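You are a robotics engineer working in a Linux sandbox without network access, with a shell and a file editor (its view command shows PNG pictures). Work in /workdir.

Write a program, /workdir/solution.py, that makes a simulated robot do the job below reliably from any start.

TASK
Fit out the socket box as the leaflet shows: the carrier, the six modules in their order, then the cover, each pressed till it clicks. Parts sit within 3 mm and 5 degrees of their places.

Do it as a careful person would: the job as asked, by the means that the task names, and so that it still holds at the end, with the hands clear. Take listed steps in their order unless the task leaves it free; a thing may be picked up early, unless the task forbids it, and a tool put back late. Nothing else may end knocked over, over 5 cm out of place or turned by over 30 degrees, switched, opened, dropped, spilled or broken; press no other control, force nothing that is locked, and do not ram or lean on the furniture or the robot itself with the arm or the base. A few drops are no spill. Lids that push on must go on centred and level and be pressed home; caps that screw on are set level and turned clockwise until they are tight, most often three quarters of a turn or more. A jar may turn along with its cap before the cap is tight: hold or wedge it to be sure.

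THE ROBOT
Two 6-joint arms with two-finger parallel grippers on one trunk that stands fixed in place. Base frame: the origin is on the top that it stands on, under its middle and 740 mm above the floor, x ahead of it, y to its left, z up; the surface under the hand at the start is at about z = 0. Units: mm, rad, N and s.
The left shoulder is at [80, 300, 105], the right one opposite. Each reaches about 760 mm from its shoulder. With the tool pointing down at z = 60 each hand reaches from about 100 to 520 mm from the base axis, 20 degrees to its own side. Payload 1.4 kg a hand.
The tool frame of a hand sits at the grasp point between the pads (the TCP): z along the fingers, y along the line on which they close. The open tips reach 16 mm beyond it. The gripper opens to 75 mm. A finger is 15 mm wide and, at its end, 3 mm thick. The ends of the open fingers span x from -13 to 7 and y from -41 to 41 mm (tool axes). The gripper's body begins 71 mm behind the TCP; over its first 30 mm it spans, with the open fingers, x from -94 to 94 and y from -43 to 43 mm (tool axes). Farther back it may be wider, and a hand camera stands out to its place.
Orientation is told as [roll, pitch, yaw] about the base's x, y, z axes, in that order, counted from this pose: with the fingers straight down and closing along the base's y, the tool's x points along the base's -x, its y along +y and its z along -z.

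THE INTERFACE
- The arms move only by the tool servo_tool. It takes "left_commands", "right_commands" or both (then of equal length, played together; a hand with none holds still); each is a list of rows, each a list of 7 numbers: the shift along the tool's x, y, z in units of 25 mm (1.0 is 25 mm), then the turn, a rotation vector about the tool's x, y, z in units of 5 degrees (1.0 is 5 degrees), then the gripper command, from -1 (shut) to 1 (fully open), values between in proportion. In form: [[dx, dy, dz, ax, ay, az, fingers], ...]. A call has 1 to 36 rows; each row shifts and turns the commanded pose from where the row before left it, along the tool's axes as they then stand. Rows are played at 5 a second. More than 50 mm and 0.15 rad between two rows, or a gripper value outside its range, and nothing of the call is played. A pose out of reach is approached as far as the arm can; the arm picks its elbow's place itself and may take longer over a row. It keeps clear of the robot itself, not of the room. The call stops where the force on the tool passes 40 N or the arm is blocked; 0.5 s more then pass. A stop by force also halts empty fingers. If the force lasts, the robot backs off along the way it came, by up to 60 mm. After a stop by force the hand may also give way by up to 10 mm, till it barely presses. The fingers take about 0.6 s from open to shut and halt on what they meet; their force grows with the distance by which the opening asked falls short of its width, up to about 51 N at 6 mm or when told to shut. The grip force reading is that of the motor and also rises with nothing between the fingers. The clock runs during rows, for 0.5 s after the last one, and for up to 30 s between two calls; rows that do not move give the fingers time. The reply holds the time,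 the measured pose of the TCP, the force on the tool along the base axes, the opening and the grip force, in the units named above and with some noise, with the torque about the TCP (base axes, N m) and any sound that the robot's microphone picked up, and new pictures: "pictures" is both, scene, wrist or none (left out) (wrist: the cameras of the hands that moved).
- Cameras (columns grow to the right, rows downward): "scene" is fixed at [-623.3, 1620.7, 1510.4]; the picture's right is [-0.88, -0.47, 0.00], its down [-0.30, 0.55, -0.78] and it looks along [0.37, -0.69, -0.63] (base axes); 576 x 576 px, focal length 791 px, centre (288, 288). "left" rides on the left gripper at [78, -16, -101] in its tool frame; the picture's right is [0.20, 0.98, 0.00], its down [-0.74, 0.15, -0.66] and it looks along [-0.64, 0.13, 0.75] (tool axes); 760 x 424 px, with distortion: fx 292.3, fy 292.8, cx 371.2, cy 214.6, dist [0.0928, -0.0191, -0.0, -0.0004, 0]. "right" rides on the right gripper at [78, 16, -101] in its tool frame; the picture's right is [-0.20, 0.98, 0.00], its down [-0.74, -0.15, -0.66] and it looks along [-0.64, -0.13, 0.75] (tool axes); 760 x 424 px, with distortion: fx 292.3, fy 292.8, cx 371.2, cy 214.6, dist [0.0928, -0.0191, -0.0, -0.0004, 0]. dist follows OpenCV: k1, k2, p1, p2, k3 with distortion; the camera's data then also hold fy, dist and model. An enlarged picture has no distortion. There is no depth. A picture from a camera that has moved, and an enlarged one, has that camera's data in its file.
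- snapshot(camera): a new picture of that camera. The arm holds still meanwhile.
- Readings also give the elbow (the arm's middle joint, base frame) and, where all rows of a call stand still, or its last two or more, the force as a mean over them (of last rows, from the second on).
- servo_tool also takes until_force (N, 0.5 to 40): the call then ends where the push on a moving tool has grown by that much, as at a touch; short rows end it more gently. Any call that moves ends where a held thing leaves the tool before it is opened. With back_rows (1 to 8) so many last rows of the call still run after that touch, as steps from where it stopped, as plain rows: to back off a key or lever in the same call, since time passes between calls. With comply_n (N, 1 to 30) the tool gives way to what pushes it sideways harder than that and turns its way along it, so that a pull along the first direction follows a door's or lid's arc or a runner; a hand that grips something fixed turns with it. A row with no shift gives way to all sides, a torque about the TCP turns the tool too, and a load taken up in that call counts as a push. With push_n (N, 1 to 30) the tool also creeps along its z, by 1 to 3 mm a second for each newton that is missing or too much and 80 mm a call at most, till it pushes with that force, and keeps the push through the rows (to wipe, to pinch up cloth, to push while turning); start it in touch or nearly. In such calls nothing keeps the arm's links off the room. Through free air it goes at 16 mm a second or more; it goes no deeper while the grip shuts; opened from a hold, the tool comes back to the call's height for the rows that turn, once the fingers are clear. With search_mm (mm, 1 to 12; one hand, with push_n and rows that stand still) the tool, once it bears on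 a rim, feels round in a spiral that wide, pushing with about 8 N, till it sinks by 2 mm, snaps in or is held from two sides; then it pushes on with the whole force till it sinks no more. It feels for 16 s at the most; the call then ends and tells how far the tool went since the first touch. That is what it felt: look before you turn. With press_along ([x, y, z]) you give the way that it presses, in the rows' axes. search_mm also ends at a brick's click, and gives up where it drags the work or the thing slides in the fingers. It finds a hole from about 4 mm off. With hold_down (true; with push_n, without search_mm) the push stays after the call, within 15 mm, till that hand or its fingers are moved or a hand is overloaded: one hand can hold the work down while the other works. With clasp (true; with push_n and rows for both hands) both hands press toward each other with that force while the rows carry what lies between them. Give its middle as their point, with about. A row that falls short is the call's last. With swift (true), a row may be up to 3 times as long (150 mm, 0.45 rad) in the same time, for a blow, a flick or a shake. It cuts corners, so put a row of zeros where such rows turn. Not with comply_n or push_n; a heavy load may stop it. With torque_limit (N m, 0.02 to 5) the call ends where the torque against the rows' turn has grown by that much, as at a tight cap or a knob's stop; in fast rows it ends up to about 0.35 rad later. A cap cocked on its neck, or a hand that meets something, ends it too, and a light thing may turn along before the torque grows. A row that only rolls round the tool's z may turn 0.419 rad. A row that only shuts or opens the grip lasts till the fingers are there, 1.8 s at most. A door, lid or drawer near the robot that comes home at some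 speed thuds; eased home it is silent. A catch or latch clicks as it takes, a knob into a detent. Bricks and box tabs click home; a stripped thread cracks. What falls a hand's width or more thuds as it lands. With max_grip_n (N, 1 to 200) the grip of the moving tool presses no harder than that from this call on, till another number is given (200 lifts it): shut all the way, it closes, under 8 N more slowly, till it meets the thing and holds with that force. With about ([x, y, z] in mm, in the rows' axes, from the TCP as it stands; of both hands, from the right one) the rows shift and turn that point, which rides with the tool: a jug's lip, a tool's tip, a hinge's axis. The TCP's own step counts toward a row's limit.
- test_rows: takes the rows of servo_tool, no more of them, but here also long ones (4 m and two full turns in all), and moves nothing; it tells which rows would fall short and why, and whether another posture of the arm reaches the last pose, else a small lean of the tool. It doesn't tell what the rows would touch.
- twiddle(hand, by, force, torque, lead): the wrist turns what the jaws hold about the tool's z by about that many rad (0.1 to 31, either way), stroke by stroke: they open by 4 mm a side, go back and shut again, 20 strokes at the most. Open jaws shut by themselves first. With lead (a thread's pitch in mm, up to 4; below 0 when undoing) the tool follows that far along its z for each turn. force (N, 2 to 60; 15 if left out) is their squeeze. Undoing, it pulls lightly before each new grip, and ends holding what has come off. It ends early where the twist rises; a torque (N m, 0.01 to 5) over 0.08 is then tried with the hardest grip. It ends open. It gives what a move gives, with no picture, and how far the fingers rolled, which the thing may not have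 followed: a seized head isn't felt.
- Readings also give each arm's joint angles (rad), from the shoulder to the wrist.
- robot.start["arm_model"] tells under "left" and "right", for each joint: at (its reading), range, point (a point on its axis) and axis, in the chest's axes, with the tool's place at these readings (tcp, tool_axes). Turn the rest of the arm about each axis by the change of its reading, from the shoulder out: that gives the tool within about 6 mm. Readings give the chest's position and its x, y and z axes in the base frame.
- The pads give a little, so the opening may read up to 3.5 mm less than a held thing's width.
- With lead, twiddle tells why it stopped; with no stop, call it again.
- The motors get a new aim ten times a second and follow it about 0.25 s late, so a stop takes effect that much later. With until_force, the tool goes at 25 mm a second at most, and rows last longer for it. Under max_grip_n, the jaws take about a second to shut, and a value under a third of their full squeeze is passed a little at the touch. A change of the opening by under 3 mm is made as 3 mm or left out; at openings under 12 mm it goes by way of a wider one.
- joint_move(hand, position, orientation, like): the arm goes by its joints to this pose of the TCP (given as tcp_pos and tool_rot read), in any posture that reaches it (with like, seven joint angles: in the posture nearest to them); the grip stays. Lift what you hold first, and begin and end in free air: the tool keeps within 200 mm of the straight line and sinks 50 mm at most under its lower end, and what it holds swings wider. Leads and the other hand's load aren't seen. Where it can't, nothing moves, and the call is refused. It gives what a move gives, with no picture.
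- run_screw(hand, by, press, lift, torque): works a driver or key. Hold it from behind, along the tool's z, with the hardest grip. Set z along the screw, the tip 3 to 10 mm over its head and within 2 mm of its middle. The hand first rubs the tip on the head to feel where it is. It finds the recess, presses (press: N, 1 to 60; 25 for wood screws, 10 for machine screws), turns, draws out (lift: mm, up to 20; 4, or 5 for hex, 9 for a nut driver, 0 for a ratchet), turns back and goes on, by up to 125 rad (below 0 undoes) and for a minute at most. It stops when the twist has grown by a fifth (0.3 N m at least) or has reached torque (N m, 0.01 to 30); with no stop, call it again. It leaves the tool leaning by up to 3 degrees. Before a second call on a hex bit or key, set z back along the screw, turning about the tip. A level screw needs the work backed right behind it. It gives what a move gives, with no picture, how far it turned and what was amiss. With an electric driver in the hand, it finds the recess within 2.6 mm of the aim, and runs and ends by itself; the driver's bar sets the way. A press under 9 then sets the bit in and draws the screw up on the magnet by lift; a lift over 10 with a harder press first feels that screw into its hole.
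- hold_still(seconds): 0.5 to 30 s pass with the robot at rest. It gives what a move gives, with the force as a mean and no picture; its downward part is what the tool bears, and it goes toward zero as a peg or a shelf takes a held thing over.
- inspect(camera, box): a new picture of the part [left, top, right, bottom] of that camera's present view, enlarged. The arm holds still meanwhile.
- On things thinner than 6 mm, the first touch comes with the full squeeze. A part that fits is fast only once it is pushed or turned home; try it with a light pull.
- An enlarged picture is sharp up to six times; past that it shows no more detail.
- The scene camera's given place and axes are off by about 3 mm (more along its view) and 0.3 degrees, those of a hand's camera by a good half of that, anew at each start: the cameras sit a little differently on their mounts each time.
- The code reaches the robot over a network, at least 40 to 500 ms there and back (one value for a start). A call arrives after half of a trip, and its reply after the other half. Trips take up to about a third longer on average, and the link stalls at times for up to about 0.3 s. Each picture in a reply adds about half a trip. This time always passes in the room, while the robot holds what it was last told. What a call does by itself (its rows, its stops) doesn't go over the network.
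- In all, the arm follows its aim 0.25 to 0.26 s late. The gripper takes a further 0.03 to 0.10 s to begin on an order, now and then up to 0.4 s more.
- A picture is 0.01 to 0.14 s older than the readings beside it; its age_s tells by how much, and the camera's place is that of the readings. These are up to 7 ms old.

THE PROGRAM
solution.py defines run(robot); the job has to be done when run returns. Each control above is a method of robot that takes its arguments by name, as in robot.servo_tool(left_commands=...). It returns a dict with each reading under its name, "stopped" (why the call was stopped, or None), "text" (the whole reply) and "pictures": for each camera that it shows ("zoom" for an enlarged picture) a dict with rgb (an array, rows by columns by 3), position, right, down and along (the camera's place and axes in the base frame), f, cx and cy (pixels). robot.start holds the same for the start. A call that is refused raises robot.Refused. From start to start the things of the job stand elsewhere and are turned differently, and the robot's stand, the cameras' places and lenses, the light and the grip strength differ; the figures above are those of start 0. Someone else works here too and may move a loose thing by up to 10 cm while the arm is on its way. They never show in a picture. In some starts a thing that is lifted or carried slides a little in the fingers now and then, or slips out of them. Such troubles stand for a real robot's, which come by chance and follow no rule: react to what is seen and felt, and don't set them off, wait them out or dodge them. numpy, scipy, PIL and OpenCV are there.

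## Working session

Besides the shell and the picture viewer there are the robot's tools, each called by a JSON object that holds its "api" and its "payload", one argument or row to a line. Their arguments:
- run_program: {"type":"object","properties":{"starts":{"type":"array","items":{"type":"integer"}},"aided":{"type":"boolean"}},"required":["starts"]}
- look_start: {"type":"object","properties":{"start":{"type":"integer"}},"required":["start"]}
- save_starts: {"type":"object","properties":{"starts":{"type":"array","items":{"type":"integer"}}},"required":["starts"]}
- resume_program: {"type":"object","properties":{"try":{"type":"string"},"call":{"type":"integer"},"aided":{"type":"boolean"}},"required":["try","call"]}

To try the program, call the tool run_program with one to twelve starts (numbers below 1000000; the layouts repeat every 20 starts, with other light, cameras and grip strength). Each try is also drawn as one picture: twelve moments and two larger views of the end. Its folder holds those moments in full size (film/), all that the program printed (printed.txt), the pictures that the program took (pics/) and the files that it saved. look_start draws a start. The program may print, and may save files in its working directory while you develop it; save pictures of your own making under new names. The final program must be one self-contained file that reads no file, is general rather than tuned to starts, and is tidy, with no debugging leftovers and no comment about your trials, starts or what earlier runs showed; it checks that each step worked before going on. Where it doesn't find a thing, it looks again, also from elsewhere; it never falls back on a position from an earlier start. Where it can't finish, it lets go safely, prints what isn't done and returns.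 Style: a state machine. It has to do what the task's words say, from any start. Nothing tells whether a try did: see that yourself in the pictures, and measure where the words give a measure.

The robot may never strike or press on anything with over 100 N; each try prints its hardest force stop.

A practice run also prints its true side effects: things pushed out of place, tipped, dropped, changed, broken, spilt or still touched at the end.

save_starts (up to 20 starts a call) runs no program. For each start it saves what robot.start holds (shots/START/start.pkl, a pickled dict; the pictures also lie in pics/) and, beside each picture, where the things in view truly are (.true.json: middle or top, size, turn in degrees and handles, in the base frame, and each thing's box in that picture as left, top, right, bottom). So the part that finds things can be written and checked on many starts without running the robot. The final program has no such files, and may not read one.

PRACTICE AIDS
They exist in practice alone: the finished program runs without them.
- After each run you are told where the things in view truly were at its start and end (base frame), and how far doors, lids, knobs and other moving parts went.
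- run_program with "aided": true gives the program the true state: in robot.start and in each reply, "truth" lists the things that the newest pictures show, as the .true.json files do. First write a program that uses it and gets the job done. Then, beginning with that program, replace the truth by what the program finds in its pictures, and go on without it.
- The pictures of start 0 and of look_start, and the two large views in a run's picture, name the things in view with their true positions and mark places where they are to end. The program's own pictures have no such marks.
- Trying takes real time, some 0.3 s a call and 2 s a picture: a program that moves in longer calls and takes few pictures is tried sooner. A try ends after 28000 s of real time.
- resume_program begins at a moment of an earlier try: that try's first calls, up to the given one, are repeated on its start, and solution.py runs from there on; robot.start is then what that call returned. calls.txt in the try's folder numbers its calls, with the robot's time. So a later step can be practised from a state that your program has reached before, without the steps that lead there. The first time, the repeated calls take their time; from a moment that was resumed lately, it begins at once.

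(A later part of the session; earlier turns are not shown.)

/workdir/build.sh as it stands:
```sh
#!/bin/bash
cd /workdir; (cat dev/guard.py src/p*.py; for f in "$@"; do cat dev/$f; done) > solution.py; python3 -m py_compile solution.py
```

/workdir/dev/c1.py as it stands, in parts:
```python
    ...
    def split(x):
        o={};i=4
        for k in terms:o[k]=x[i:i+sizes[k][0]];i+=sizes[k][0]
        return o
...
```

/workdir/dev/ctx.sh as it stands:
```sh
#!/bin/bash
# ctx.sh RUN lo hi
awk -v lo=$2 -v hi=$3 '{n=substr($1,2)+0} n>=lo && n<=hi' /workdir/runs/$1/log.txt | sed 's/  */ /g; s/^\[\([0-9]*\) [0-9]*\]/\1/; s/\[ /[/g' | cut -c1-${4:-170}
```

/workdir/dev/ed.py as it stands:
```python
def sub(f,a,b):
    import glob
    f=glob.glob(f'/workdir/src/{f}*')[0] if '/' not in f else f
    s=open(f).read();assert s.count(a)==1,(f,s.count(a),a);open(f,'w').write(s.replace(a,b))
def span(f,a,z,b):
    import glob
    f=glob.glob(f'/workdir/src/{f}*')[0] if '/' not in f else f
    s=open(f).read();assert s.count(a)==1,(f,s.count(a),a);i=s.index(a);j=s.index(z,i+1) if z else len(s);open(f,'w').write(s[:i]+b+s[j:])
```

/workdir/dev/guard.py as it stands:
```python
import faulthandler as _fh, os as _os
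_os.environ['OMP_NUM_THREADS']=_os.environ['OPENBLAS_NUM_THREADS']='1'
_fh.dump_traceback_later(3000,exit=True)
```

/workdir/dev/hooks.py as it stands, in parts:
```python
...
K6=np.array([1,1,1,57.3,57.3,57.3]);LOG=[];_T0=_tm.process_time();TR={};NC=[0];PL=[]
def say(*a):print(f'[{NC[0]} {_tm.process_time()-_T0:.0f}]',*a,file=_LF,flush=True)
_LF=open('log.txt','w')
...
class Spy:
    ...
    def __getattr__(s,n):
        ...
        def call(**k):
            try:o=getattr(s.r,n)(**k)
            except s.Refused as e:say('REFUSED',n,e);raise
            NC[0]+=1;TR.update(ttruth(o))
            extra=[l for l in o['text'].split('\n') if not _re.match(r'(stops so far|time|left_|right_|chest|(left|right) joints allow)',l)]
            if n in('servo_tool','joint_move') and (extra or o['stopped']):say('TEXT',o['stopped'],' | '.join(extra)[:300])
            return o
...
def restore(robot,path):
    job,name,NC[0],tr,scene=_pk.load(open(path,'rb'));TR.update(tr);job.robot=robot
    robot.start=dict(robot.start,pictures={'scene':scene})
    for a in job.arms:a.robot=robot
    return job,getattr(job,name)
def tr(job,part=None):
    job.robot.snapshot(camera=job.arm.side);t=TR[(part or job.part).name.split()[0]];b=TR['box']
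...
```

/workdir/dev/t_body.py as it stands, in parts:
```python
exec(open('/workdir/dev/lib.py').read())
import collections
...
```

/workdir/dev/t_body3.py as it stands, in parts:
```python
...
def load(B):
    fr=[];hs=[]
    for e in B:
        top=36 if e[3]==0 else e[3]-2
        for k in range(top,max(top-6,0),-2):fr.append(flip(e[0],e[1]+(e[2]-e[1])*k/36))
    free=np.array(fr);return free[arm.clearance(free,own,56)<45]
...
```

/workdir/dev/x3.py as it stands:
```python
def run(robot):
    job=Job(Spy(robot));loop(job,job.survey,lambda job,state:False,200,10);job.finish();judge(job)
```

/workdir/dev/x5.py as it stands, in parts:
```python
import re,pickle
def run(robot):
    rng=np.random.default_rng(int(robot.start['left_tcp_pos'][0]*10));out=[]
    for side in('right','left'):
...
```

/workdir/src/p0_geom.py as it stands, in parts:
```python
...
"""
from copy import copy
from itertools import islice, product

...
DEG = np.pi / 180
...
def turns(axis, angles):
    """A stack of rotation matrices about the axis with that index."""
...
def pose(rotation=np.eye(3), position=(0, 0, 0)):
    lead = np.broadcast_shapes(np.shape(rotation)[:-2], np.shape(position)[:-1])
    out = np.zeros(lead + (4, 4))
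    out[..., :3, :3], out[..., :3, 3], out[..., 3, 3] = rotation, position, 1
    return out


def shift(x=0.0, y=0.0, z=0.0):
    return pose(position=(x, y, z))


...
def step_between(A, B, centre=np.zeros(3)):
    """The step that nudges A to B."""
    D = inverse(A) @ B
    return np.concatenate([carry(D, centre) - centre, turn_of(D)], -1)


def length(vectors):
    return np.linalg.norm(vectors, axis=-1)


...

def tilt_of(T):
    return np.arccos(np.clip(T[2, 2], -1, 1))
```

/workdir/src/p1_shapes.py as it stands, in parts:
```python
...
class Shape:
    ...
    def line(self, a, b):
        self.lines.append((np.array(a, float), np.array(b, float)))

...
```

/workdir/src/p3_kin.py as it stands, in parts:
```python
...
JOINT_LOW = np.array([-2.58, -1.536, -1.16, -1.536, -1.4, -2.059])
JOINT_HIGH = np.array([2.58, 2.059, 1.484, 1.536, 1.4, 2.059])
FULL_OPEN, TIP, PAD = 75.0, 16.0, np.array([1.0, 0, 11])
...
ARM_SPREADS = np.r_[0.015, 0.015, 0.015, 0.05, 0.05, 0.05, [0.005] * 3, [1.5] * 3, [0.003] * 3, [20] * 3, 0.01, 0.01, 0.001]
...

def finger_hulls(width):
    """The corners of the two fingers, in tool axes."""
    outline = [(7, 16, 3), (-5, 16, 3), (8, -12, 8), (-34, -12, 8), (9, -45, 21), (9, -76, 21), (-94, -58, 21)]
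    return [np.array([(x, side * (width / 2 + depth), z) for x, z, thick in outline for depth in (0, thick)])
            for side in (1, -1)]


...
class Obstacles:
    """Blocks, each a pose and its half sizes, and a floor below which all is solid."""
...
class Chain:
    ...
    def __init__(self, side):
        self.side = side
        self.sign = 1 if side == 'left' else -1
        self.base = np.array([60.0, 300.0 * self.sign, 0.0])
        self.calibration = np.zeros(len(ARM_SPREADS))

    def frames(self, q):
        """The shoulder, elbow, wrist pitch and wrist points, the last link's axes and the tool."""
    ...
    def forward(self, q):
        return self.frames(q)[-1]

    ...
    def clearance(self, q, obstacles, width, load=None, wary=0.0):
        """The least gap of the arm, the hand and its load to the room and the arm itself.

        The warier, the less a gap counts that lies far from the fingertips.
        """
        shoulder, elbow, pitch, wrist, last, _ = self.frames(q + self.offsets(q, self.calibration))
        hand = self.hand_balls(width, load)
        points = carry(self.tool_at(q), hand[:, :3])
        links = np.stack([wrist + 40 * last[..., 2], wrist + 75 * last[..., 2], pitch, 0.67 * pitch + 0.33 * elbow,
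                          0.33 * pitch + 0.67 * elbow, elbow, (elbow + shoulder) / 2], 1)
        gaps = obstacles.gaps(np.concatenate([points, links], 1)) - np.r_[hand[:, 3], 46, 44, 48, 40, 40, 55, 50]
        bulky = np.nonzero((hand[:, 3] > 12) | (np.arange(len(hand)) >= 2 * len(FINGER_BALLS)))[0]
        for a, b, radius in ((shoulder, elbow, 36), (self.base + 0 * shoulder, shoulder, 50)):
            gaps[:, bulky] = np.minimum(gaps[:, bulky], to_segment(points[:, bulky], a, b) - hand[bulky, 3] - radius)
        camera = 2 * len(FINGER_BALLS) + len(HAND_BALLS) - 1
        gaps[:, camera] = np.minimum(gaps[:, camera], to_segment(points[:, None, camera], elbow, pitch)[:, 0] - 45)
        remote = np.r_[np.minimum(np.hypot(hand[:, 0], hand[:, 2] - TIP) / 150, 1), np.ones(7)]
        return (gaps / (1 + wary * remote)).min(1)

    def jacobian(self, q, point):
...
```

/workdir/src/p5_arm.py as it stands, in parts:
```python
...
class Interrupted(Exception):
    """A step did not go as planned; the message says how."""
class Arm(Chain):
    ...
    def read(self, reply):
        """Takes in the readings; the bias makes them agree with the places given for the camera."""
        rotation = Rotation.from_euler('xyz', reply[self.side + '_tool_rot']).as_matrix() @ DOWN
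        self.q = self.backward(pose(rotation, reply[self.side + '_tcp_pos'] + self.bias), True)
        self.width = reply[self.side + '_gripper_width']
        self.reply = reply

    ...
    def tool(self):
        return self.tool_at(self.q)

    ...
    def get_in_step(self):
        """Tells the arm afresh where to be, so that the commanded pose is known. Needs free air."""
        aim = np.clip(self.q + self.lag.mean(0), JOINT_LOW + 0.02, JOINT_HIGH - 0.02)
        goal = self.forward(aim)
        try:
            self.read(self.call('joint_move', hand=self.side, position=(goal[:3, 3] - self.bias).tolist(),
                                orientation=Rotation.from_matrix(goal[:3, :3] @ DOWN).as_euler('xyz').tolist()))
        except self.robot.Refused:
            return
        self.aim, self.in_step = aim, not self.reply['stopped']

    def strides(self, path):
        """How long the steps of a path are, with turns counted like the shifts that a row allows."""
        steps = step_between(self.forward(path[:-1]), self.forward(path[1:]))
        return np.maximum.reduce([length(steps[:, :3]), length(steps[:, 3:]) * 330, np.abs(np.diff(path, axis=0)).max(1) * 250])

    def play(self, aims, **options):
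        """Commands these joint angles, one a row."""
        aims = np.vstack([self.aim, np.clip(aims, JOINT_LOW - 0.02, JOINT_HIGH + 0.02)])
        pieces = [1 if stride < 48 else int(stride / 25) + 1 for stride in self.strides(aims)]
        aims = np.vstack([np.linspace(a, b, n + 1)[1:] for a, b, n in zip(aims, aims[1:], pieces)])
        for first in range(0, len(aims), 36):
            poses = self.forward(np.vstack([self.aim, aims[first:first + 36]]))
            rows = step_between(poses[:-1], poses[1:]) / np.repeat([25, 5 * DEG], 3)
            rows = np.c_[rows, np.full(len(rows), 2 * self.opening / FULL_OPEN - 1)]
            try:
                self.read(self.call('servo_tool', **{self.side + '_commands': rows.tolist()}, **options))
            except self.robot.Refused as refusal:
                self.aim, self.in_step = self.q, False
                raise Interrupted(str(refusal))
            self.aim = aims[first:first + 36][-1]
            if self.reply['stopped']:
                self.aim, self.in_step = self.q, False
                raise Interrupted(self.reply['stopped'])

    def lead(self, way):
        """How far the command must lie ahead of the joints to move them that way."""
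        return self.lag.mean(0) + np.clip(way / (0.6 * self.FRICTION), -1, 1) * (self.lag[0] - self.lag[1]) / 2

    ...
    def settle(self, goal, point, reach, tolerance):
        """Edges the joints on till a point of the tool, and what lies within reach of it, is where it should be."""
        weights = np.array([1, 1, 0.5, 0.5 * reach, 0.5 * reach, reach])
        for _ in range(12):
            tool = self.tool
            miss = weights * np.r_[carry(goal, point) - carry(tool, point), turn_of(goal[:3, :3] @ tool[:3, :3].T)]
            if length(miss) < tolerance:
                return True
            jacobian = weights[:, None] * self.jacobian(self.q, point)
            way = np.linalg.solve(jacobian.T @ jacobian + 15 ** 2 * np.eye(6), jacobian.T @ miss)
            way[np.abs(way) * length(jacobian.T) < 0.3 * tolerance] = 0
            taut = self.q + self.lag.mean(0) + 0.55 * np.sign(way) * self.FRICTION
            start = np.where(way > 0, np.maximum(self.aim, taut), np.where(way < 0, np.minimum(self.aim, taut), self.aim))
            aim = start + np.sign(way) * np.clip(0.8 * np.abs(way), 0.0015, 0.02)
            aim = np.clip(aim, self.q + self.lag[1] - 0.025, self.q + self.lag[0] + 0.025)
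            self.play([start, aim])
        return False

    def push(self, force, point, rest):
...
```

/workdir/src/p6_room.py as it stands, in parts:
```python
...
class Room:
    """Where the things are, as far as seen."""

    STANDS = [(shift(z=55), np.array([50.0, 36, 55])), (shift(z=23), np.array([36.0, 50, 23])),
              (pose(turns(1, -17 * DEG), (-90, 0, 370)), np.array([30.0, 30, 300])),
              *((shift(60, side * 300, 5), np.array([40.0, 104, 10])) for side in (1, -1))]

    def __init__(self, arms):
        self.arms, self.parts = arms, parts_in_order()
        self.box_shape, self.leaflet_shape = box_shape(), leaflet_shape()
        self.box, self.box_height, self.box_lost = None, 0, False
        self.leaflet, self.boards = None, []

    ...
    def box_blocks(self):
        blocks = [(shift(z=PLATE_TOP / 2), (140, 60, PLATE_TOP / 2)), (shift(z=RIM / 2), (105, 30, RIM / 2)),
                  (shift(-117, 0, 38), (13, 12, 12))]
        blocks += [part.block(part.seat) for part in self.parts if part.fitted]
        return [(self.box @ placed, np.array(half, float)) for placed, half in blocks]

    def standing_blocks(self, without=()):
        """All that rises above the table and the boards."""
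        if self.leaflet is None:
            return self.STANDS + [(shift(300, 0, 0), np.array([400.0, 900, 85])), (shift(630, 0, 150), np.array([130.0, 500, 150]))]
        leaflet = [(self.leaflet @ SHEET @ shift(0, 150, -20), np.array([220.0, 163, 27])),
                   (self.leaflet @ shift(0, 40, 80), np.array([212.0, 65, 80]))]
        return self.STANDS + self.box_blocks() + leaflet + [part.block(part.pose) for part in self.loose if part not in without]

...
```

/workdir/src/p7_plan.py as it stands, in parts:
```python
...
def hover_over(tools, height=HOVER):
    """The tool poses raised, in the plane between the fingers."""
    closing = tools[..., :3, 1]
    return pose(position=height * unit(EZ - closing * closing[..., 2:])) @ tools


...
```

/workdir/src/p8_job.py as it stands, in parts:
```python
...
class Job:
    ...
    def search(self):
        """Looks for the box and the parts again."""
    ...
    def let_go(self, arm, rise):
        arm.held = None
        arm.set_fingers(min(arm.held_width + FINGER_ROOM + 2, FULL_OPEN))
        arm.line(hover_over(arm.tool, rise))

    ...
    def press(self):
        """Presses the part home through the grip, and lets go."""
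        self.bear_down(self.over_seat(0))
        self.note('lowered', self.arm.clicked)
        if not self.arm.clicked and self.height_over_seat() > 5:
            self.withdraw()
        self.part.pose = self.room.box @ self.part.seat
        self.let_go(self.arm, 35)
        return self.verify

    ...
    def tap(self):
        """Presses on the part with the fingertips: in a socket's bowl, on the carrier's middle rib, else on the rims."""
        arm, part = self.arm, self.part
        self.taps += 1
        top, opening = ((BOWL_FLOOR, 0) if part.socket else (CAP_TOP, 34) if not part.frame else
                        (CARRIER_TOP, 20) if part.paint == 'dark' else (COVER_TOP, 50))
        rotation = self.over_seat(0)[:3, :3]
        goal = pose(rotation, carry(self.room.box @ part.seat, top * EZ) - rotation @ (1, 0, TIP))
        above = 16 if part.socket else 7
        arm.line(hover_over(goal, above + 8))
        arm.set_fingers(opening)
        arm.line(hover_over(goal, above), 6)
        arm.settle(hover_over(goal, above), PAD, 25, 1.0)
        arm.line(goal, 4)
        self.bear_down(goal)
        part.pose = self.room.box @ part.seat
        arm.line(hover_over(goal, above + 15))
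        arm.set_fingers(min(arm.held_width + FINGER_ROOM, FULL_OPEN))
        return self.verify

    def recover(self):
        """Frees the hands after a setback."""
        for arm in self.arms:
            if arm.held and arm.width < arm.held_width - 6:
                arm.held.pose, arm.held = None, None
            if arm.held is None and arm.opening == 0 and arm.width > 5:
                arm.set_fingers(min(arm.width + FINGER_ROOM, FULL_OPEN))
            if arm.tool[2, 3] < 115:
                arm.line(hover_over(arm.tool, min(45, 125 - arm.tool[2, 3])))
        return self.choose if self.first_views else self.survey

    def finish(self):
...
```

View /workdir/pics/a.png

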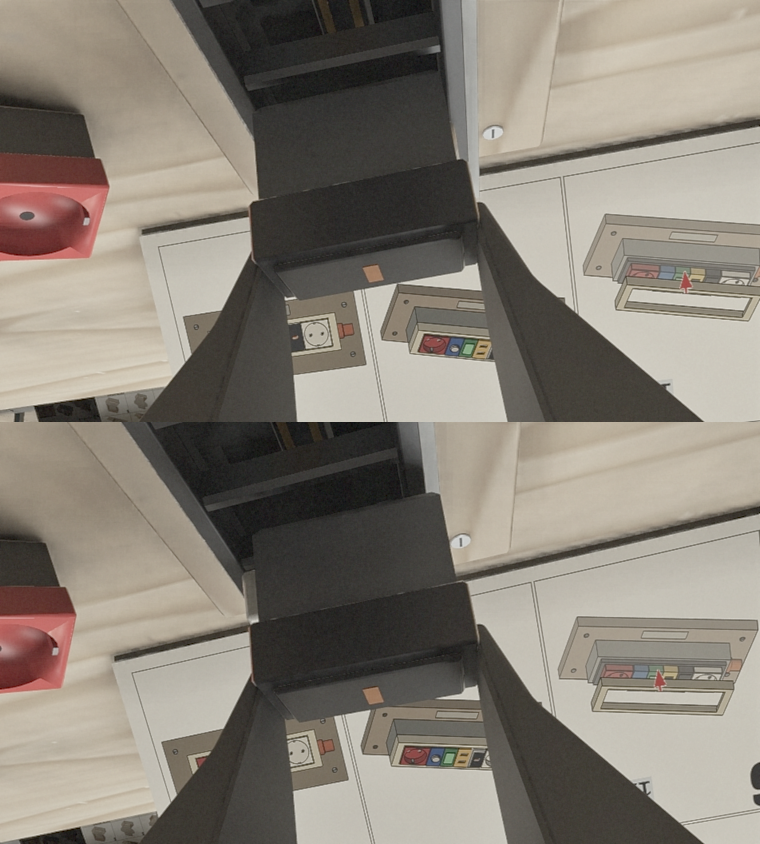

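```bash
cd /workdir; cat > /tmp/e.py <<'E'
exec(open('/workdir/dev/ed.py').read())
span('p6',"    STANDS = [","    def __init__","")
s=open('/workdir/src/p6_room.py').read().replace('self.STANDS','STANDS')
s=s.replace("return STANDS + [(shift(300","return TRUNK + [(shift(300").replace("return STANDS + self.box_blocks() + leaflet","return TRUNK + self.box_blocks() + leaflet")
open('/workdir/src/p6_room.py','w').write(s)
sub('p3',"""

def finger_hulls""","""
# Blocks for the camera's post and the arms' feet: as they show, and as the robot keeps clear of them.
POST = [(shift(z=55), np.array([50.0, 36, 55])), (shift(z=23), np.array([36.0, 50, 23])),
        (pose(turns(1, -17 * DEG), (-90, 0, 370)), np.array([30.0, 30, 300]))]
STANDS = POST + [(shift(60, side * 300, 5), np.array([40.0, 104, 10])) for side in (1, -1)]
TRUNK = POST + [(shift(60, side * 300, 28), np.array([42.0, 106, 28])) for side in (1, -1)]


def finger_hulls""")
sub('p3',"""        self.calibration = np.zeros(len(ARM_SPREADS))
""","""        self.calibration = np.zeros(len(ARM_SPREADS))
        self.barred = np.zeros((0, 6))
""")
sub('p3',"""        The warier, the less a gap counts that lies far from the fingertips.
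""","""        The warier, the less a gap counts that lies far from the fingertips. Postures near
        those that the robot has barred count as blocked.
""")
sub('p3',"((shoulder, elbow, 36), (self.base + 0 * shoulder, shoulder, 50))","((shoulder, elbow, 40), (self.base + 0 * shoulder, shoulder, 53))")
sub('p3',"""        return (gaps / (1 + wary * remote)).min(1)
""","""        unlike = np.abs(q[:, None] - self.barred).max(2).min(1, initial=9)
        return np.minimum((gaps / (1 + wary * remote)).min(1), 150 * unlike - 9)
""")
span('p5',"    def play(self","    def lead(",'''    def play(self, aims):
        """Commands these joint angles, one a row; rows that lead close by the robot itself are tested first."""
        aims = np.vstack([self.aim, np.clip(aims, JOINT_LOW - 0.02, JOINT_HIGH + 0.02)])
        pieces = [1 if stride < 48 else int(stride / 25) + 1 for stride in self.strides(aims)]
        aims = np.vstack([np.linspace(a, b, n + 1)[1:] for a, b, n in zip(aims, aims[1:], pieces)])
        for batch in np.split(aims, range(36, len(aims), 36)):
            poses = self.forward(np.vstack([self.aim, batch]))
            rows = step_between(poses[:-1], poses[1:]) / np.repeat([25, 5 * DEG], 3)
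            rows = {self.side + '_commands': np.c_[rows, np.full(len(rows), 2 * self.opening / FULL_OPEN - 1)].tolist()}
            try:
                if len(batch) > 3 and self.clearance(batch, Obstacles(TRUNK, -1000), FULL_OPEN).min() < 30:
                    self.heed_shortfall(self.call('test_rows', **rows), batch)
                self.read(self.call('servo_tool', **rows))
                if self.reply['stopped']:
                    raise Interrupted(self.reply['stopped'])
                self.heed_shortfall(self.reply, batch)
            except (Interrupted, self.robot.Refused) as reason:
                self.aim, self.in_step = self.q, False
                raise Interrupted(str(reason)) from None
            self.aim = batch[-1]

    def heed_shortfall(self, reply, aims):
        """Bars the posture that a reply says the arm can't take."""
        short = re.search(r'\\(row (\\d+):', reply['text'])
        if short:
            self.barred = np.vstack([self.barred, aims[int(short[1]) - 1]])
            raise Interrupted('the arm is in its own way')

''')
sub('p0',"from copy import copy\n","import re\nfrom copy import copy\n")
sub('p5',"""        weights = np.array([1, 1, 0.5, 0.5 * reach, 0.5 * reach, reach])
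        for _ in range(12):
""","""        weights, least = np.array([1, 1, 0.5, 0.5 * reach, 0.5 * reach, reach]), np.inf
        self.in_step = False
        for _ in range(12):
""")
sub('p5',"""            if length(miss) < tolerance:
                return True
""","""            least = min(least, length(miss))
            if length(miss) < tolerance or length(miss) > least + 5:
                return
""")
sub('p5',"""            self.play([start, aim])
        return False
""","""            self.play([start, aim])
""")
sub('p8',"""        self.part.pose = self.room.box @ self.part.seat
        self.let_go(self.arm, 35)
""","""        self.part.pose, self.part.fitted = self.room.box @ self.part.seat, self.arm.clicked
        self.let_go(self.arm, 35)
""")
sub('p8',"""        part.pose = self.room.box @ part.seat
        arm.line(hover_over(goal, above + 15))
""","""        part.pose, part.fitted = self.room.box @ part.seat, arm.clicked
        arm.line(hover_over(goal, above + 15))
""")
sub('p8',"""            if arm.tool[2, 3] < 115:
                arm.line(hover_over(arm.tool, min(45, 125 - arm.tool[2, 3])))
""","""            if arm.tool[2, 3] < 115:
                with suppress(Interrupted):
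                    arm.line(hover_over(arm.tool, min(45, 125 - arm.tool[2, 3])))
""")
sub('p0',"from copy import copy\n","from contextlib import suppress\nfrom copy import copy\n")
sub('p0','''

def tilt_of(T):
    return np.arccos(np.clip(T[2, 2], -1, 1))
''','')
sub('/workdir/dev/hooks.py',"def say(","def tilt_of(T):return np.arccos(np.clip(T[2,2],-1,1))\ndef say(")
sub('/workdir/dev/hooks.py',"if n in('servo_tool','joint_move') and (extra or o['stopped']):","if 'leant' in o['text']:print(NC[0],'LEANT',' | '.join(extra)[:100])\n            if n in('servo_tool','joint_move') and (extra or o['stopped']) or n=='test_rows' and 'short' in o['text']:")
sub('/workdir/dev/lib.py',"LAY=","def tilt_of(T):return np.arccos(np.clip(T[2,2],-1,1))\nLAY=")
sub('/workdir/dev/lib.py',"    return job\n","    for a in job.arms:a.__dict__.setdefault('barred',np.zeros((0,6)))\n    return job\n")
E
python3 /tmp/e.py; grep -n "STANDS\|TRUNK" src/*.py | cut -c1-150; grep -n "\.settle(" src/*.py | cut -c1-120; dev/ctx.sh 028_start49 245 300 170; dev/ctx.sh 028_start57 760 800 170
```

```text
src/p3_kin.py:27:STANDS = POST + [(shift(60, side * 300, 5), np.array([40.0, 104, 10])) for side in (1, -1)]
src/p3_kin.py:28:TRUNK = POST + [(shift(60, side * 300, 28), np.array([42.0, 106, 28])) for side in (1, -1)]
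src/p5_arm.py:94:                if len(batch) > 3 and self.clearance(batch, Obstacles(TRUNK, -1000), FULL_OPEN).min() < 30:
src/p6_room.py:48:            return TRUNK + [(shift(300, 0, 0), np.array([400.0, 900, 85])), (shift(630, 0, 150), np.array([130.0, 500, 150]))]
src/p6_room.py:51:        return TRUNK + self.box_blocks() + leaflet + [part.block(part.pose) for part in self.loose if part not in without]
src/p6_room.py:68:        known += [carry(placed, CORNERS * half) for placed, half in STANDS + self.box_blocks()]
src/p6_room.py:84:        hulls = [carry(placed, CORNERS * half) for placed, half in STANDS + (self.box_blocks() if box else [])]
src/p8_job.py:343:        arm.settle(hover_over(goal, 13), PAD, 25, 1.2)
src/p8_job.py:345:        arm.settle(goal, PAD, 25, 1.2)
src/p8_job.py:454:            arm.settle(goal, carry(inverse(arm.grasp), np.zeros(3)), part.shape.half[0], 0.7 if k else
src/p8_job.py:528:        arm.settle(hover_over(goal, above), PAD, 25, 1.0)
245 hold black 0.78 0.37 [0.8 -1.4 0.1 0.2 1.1 0. ] inhand [5.2 -1.3 23. ] [-0.1 57.3 -0.3]
245 == carry 
245 == approach 
247 box black 0.74 [-2.5 -1.3 0.5 -0. 0. 0.4] 
248 hold black 0.74 0.73 [-0.1 0. -0.1 0. 0.3 -0.1] inhand [5.1 -1.4 23.2] [0.2 -57.3 -0.3]
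248 == steer 
250 box black 0.60 [0.6 1.4 -1.1 0. -0.1 -0.1] 
250 over [1. 1.9 5. ] [-0.4 -1.9 47.8 -0.1 0.5 0.1] F [-5.7, -8.9, -6.1] w 44.0
253 box black 0.61 [0.3 0.7 0.8 0.1 -0. -0.2] 
253 over [0.7 1.6 13.1] [0. -1.5 40. -0.1 0.1 0.2] F [-1.9, -2.2, -2.4] w 44.0
261 box black 0.61 [1.7 -0.4 -0.3 -0. 0. -0.1] 
261 over [1.6 0.2 0. ] [-1. 0.2 27. -0.1 -0. 0.1] F [-6.1, -8.7, -4.7] w 44.0
263 box black 0.64 [0.5 -0. 0.6 -0. 0. -0. ] 
263 over [0.2 0.6 0.6] [0.4 -0.5 26.6 -0.2 -0.3 0.1] F [-2.2, -2.8, -2.5] w 44.0
263 == lower 
264 lowered False [0.9 -1.4 23.2 0.7 1.6 0.2] F [2.9, 4.0, 10.6] w 44.0
265 INTERRUPTED the black rocker did not go in
265 == recover 
265 == choose 
265 == carry 
265 == approach 
267 box black 0.73 [-2.8 -2.1 0.6 -0. 0.1 0.4] 
268 hold black 0.72 0.72 [0. 0. 0. -0. -0. -0.] inhand [5.1 -1.4 23.2] [0.2 -57.3 -0.3]
268 == steer 
270 box black 0.60 [0.2 1.7 -1.3 0. -0.1 -0.2] 
270 over [0.2 2. 7. ] [0.7 -1.9 49.8 -0.1 0.5 0.4] F [-7.3, -10.1, -5.3] w 44.0
272 box black 0.62 [0.2 0.5 0. 0. -0.1 -0.2] 
272 over [1.5 0.6 17.3] [-0.8 -0.6 44.2 0.1 0.3 0.4] F [0.6, 0.6, 0.9] w 44.0
277 box black 0.61 [1.8 0.4 1.1 0. 0. 0.1] 
277 over [1.8 0.6 0.3] [-1.1 -0.6 26.7 -0.1 -0. -0.1] F [-1.6, -1.6, -4.7] w 44.0
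282 box black 0.64 [0.2 -0.4 -0.2 -0. 0. -0.1] 
282 over [0.2 0.8 0.1] [0.7 0.7 27. -0.2 -0.1 -0.3] F [-2.7, -3.4, -2.9] w 44.0
291 box black 0.63 [0.3 -0.5 -0.7 0. -0. 0. ] 
291 over [0.6 1.1 0.7] [0.1 1. 27.6 -0.2 -0.1 -0.4] F [-0.7, -1.6, 1.0] w 44.0
760 hold blue 0.81 0.36 [0.9 -0.1 1.1 -0.3 -2.5 -0.1] inhand [2.5 0. 22.6] [-0.1 57.3 -0.3]
760 == carry 
760 == approach 
762 box blue 0.63 [-0.4 -0.5 -0.6 0.1 -0.1 0. ] 
763 hold blue 0.82 0.81 [-0.3 0.1 -0.3 0. -0.5 -0.1] inhand [2.3 -0. 22.9] [0.2 -57.3 -0.3]
763 == steer 
765 box blue 0.63 [0.1 1. 0.5 -0. 0. 0. ] 
765 over [2.7 2.6 3.6] [3.3 -2.6 39.7 -0.2 -0.9 0.1] F [4.2, 3.9, 2.4] w 43.9
767 box blue 0.63 [0.9 0.9 -0.1 -0.1 0.1 -0.3] 
767 over [0.3 0.9 15.4] [0.4 -0.8 42.4 0.1 -0.3 0.1] F [-1.0, -0.8, -2.9] w 43.9
779 box blue 0.65 [-0.2 -0.1 0.1 0.1 0. 0.1] 
779 over [0.6 0.3 0.7] [1.2 0.3 27.2 0.9 0.7 -0.1] F [1.8, 2.0, -1.2] w 43.9
779 == lower 
780 lowered False [3.1 -2.2 21.3 1. 1.3 -0.2] F [1.5, 0.2, 22.4] w 43.9
781 INTERRUPTED the blue dimmer did not go in
781 == recover 
781 == choose 
781 == carry 
781 == approach 
783 box blue 0.62 [0.1 -0.1 -0.6 0.3 -0.1 -0.2] 
784 hold blue 0.82 0.82 [0. 0. 0. 0. -0.1 -0. ] inhand [2.3 -0.1 22.9] [0.3 -57.3 -0.3]
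784 == steer 
786 box blue 0.64 [-0.1 -0.7 1. -0.2 0. 0.3] 
786 over [2. 1. 2.6] [2.5 -0.9 40.6 0.1 -0.7 -0.4] F [4.9, 4.2, 2.4] w 43.9
788 box blue 0.63 [0.2 0.2 0.1 -0.1 0. -0.1] 
788 over [1.1 0.4 14.5] [1.6 -0.4 41.4 0.2 -0.5 -0.5] F [-1.3, -2.0, -2.7] w 43.9
795 box blue 0.64 [0.3 0.3 0.1 -0. 0.1 -0. ] 
795 over [0.5 0. 0.3] [0.1 0. 26.8 0.4 0. 0.1] F [-0.5, -0.4, -3.4] w 43.9
795 == lower 
796 lowered False [-0.7 0.4 4.9 0.4 0.5 -0.1] F [0.4, 3.1, 11.6] w 43.9
796 == press blue dimmer
797 pushed 8 False [-0.7 -0.4 2.9 0.5 0.3 0. ] F [0.2, 1.4, 15.4] w 43.9
798 TEXT None heard: snap
798 pushed 14 True [-0.4 -0.8 -3.5 0.2 0. 0.2] F [0.7, 0.4, 18.5] w 43.9
799 lowered True [-1.4 -0.2 -1.8 0.4 0.2 0.1] F [1.8, 1.9, 4.0] w 43.9
```

```bash
cd /workdir; cat > /tmp/e.py <<'E'
exec(open('/workdir/dev/ed.py').read())
sub('p5',"""            self.read(self.call('joint_move', hand=self.side, position=(goal[:3, 3] - self.bias).tolist(),
""","""            self.read(self.call('joint_move', hand=self.side, like=list(self.reply[self.side + '_joint angles']),
                                position=(goal[:3, 3] - self.bias).tolist(),
""")
E
python3 /tmp/e.py; python3 - <<'E'
import pickle
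s=pickle.load(open('/workdir/shots/0/start.pkl','rb'));print([k for k in s],type(s['left_joint angles']),type(s['left_tcp_pos']))
E
./build.sh hooks.py x3.py
```

```text
['stopped', 'text', 'time', 'left_tcp_pos', 'left_tool_rot', 'left_wrist_force', 'left_wrist_torque', 'left_gripper_width', 'left_grasp_force', 'left_joint angles', 'left_elbow', 'right_tcp_pos', 'right_tool_rot', 'right_wrist_force', 'right_wrist_torque', 'right_gripper_width', 'right_grasp_force', 'right_joint angles', 'right_elbow', 'chest position', 'chest axes', 'pictures', 'arm_model'] <class 'list'> <class 'list'>
```

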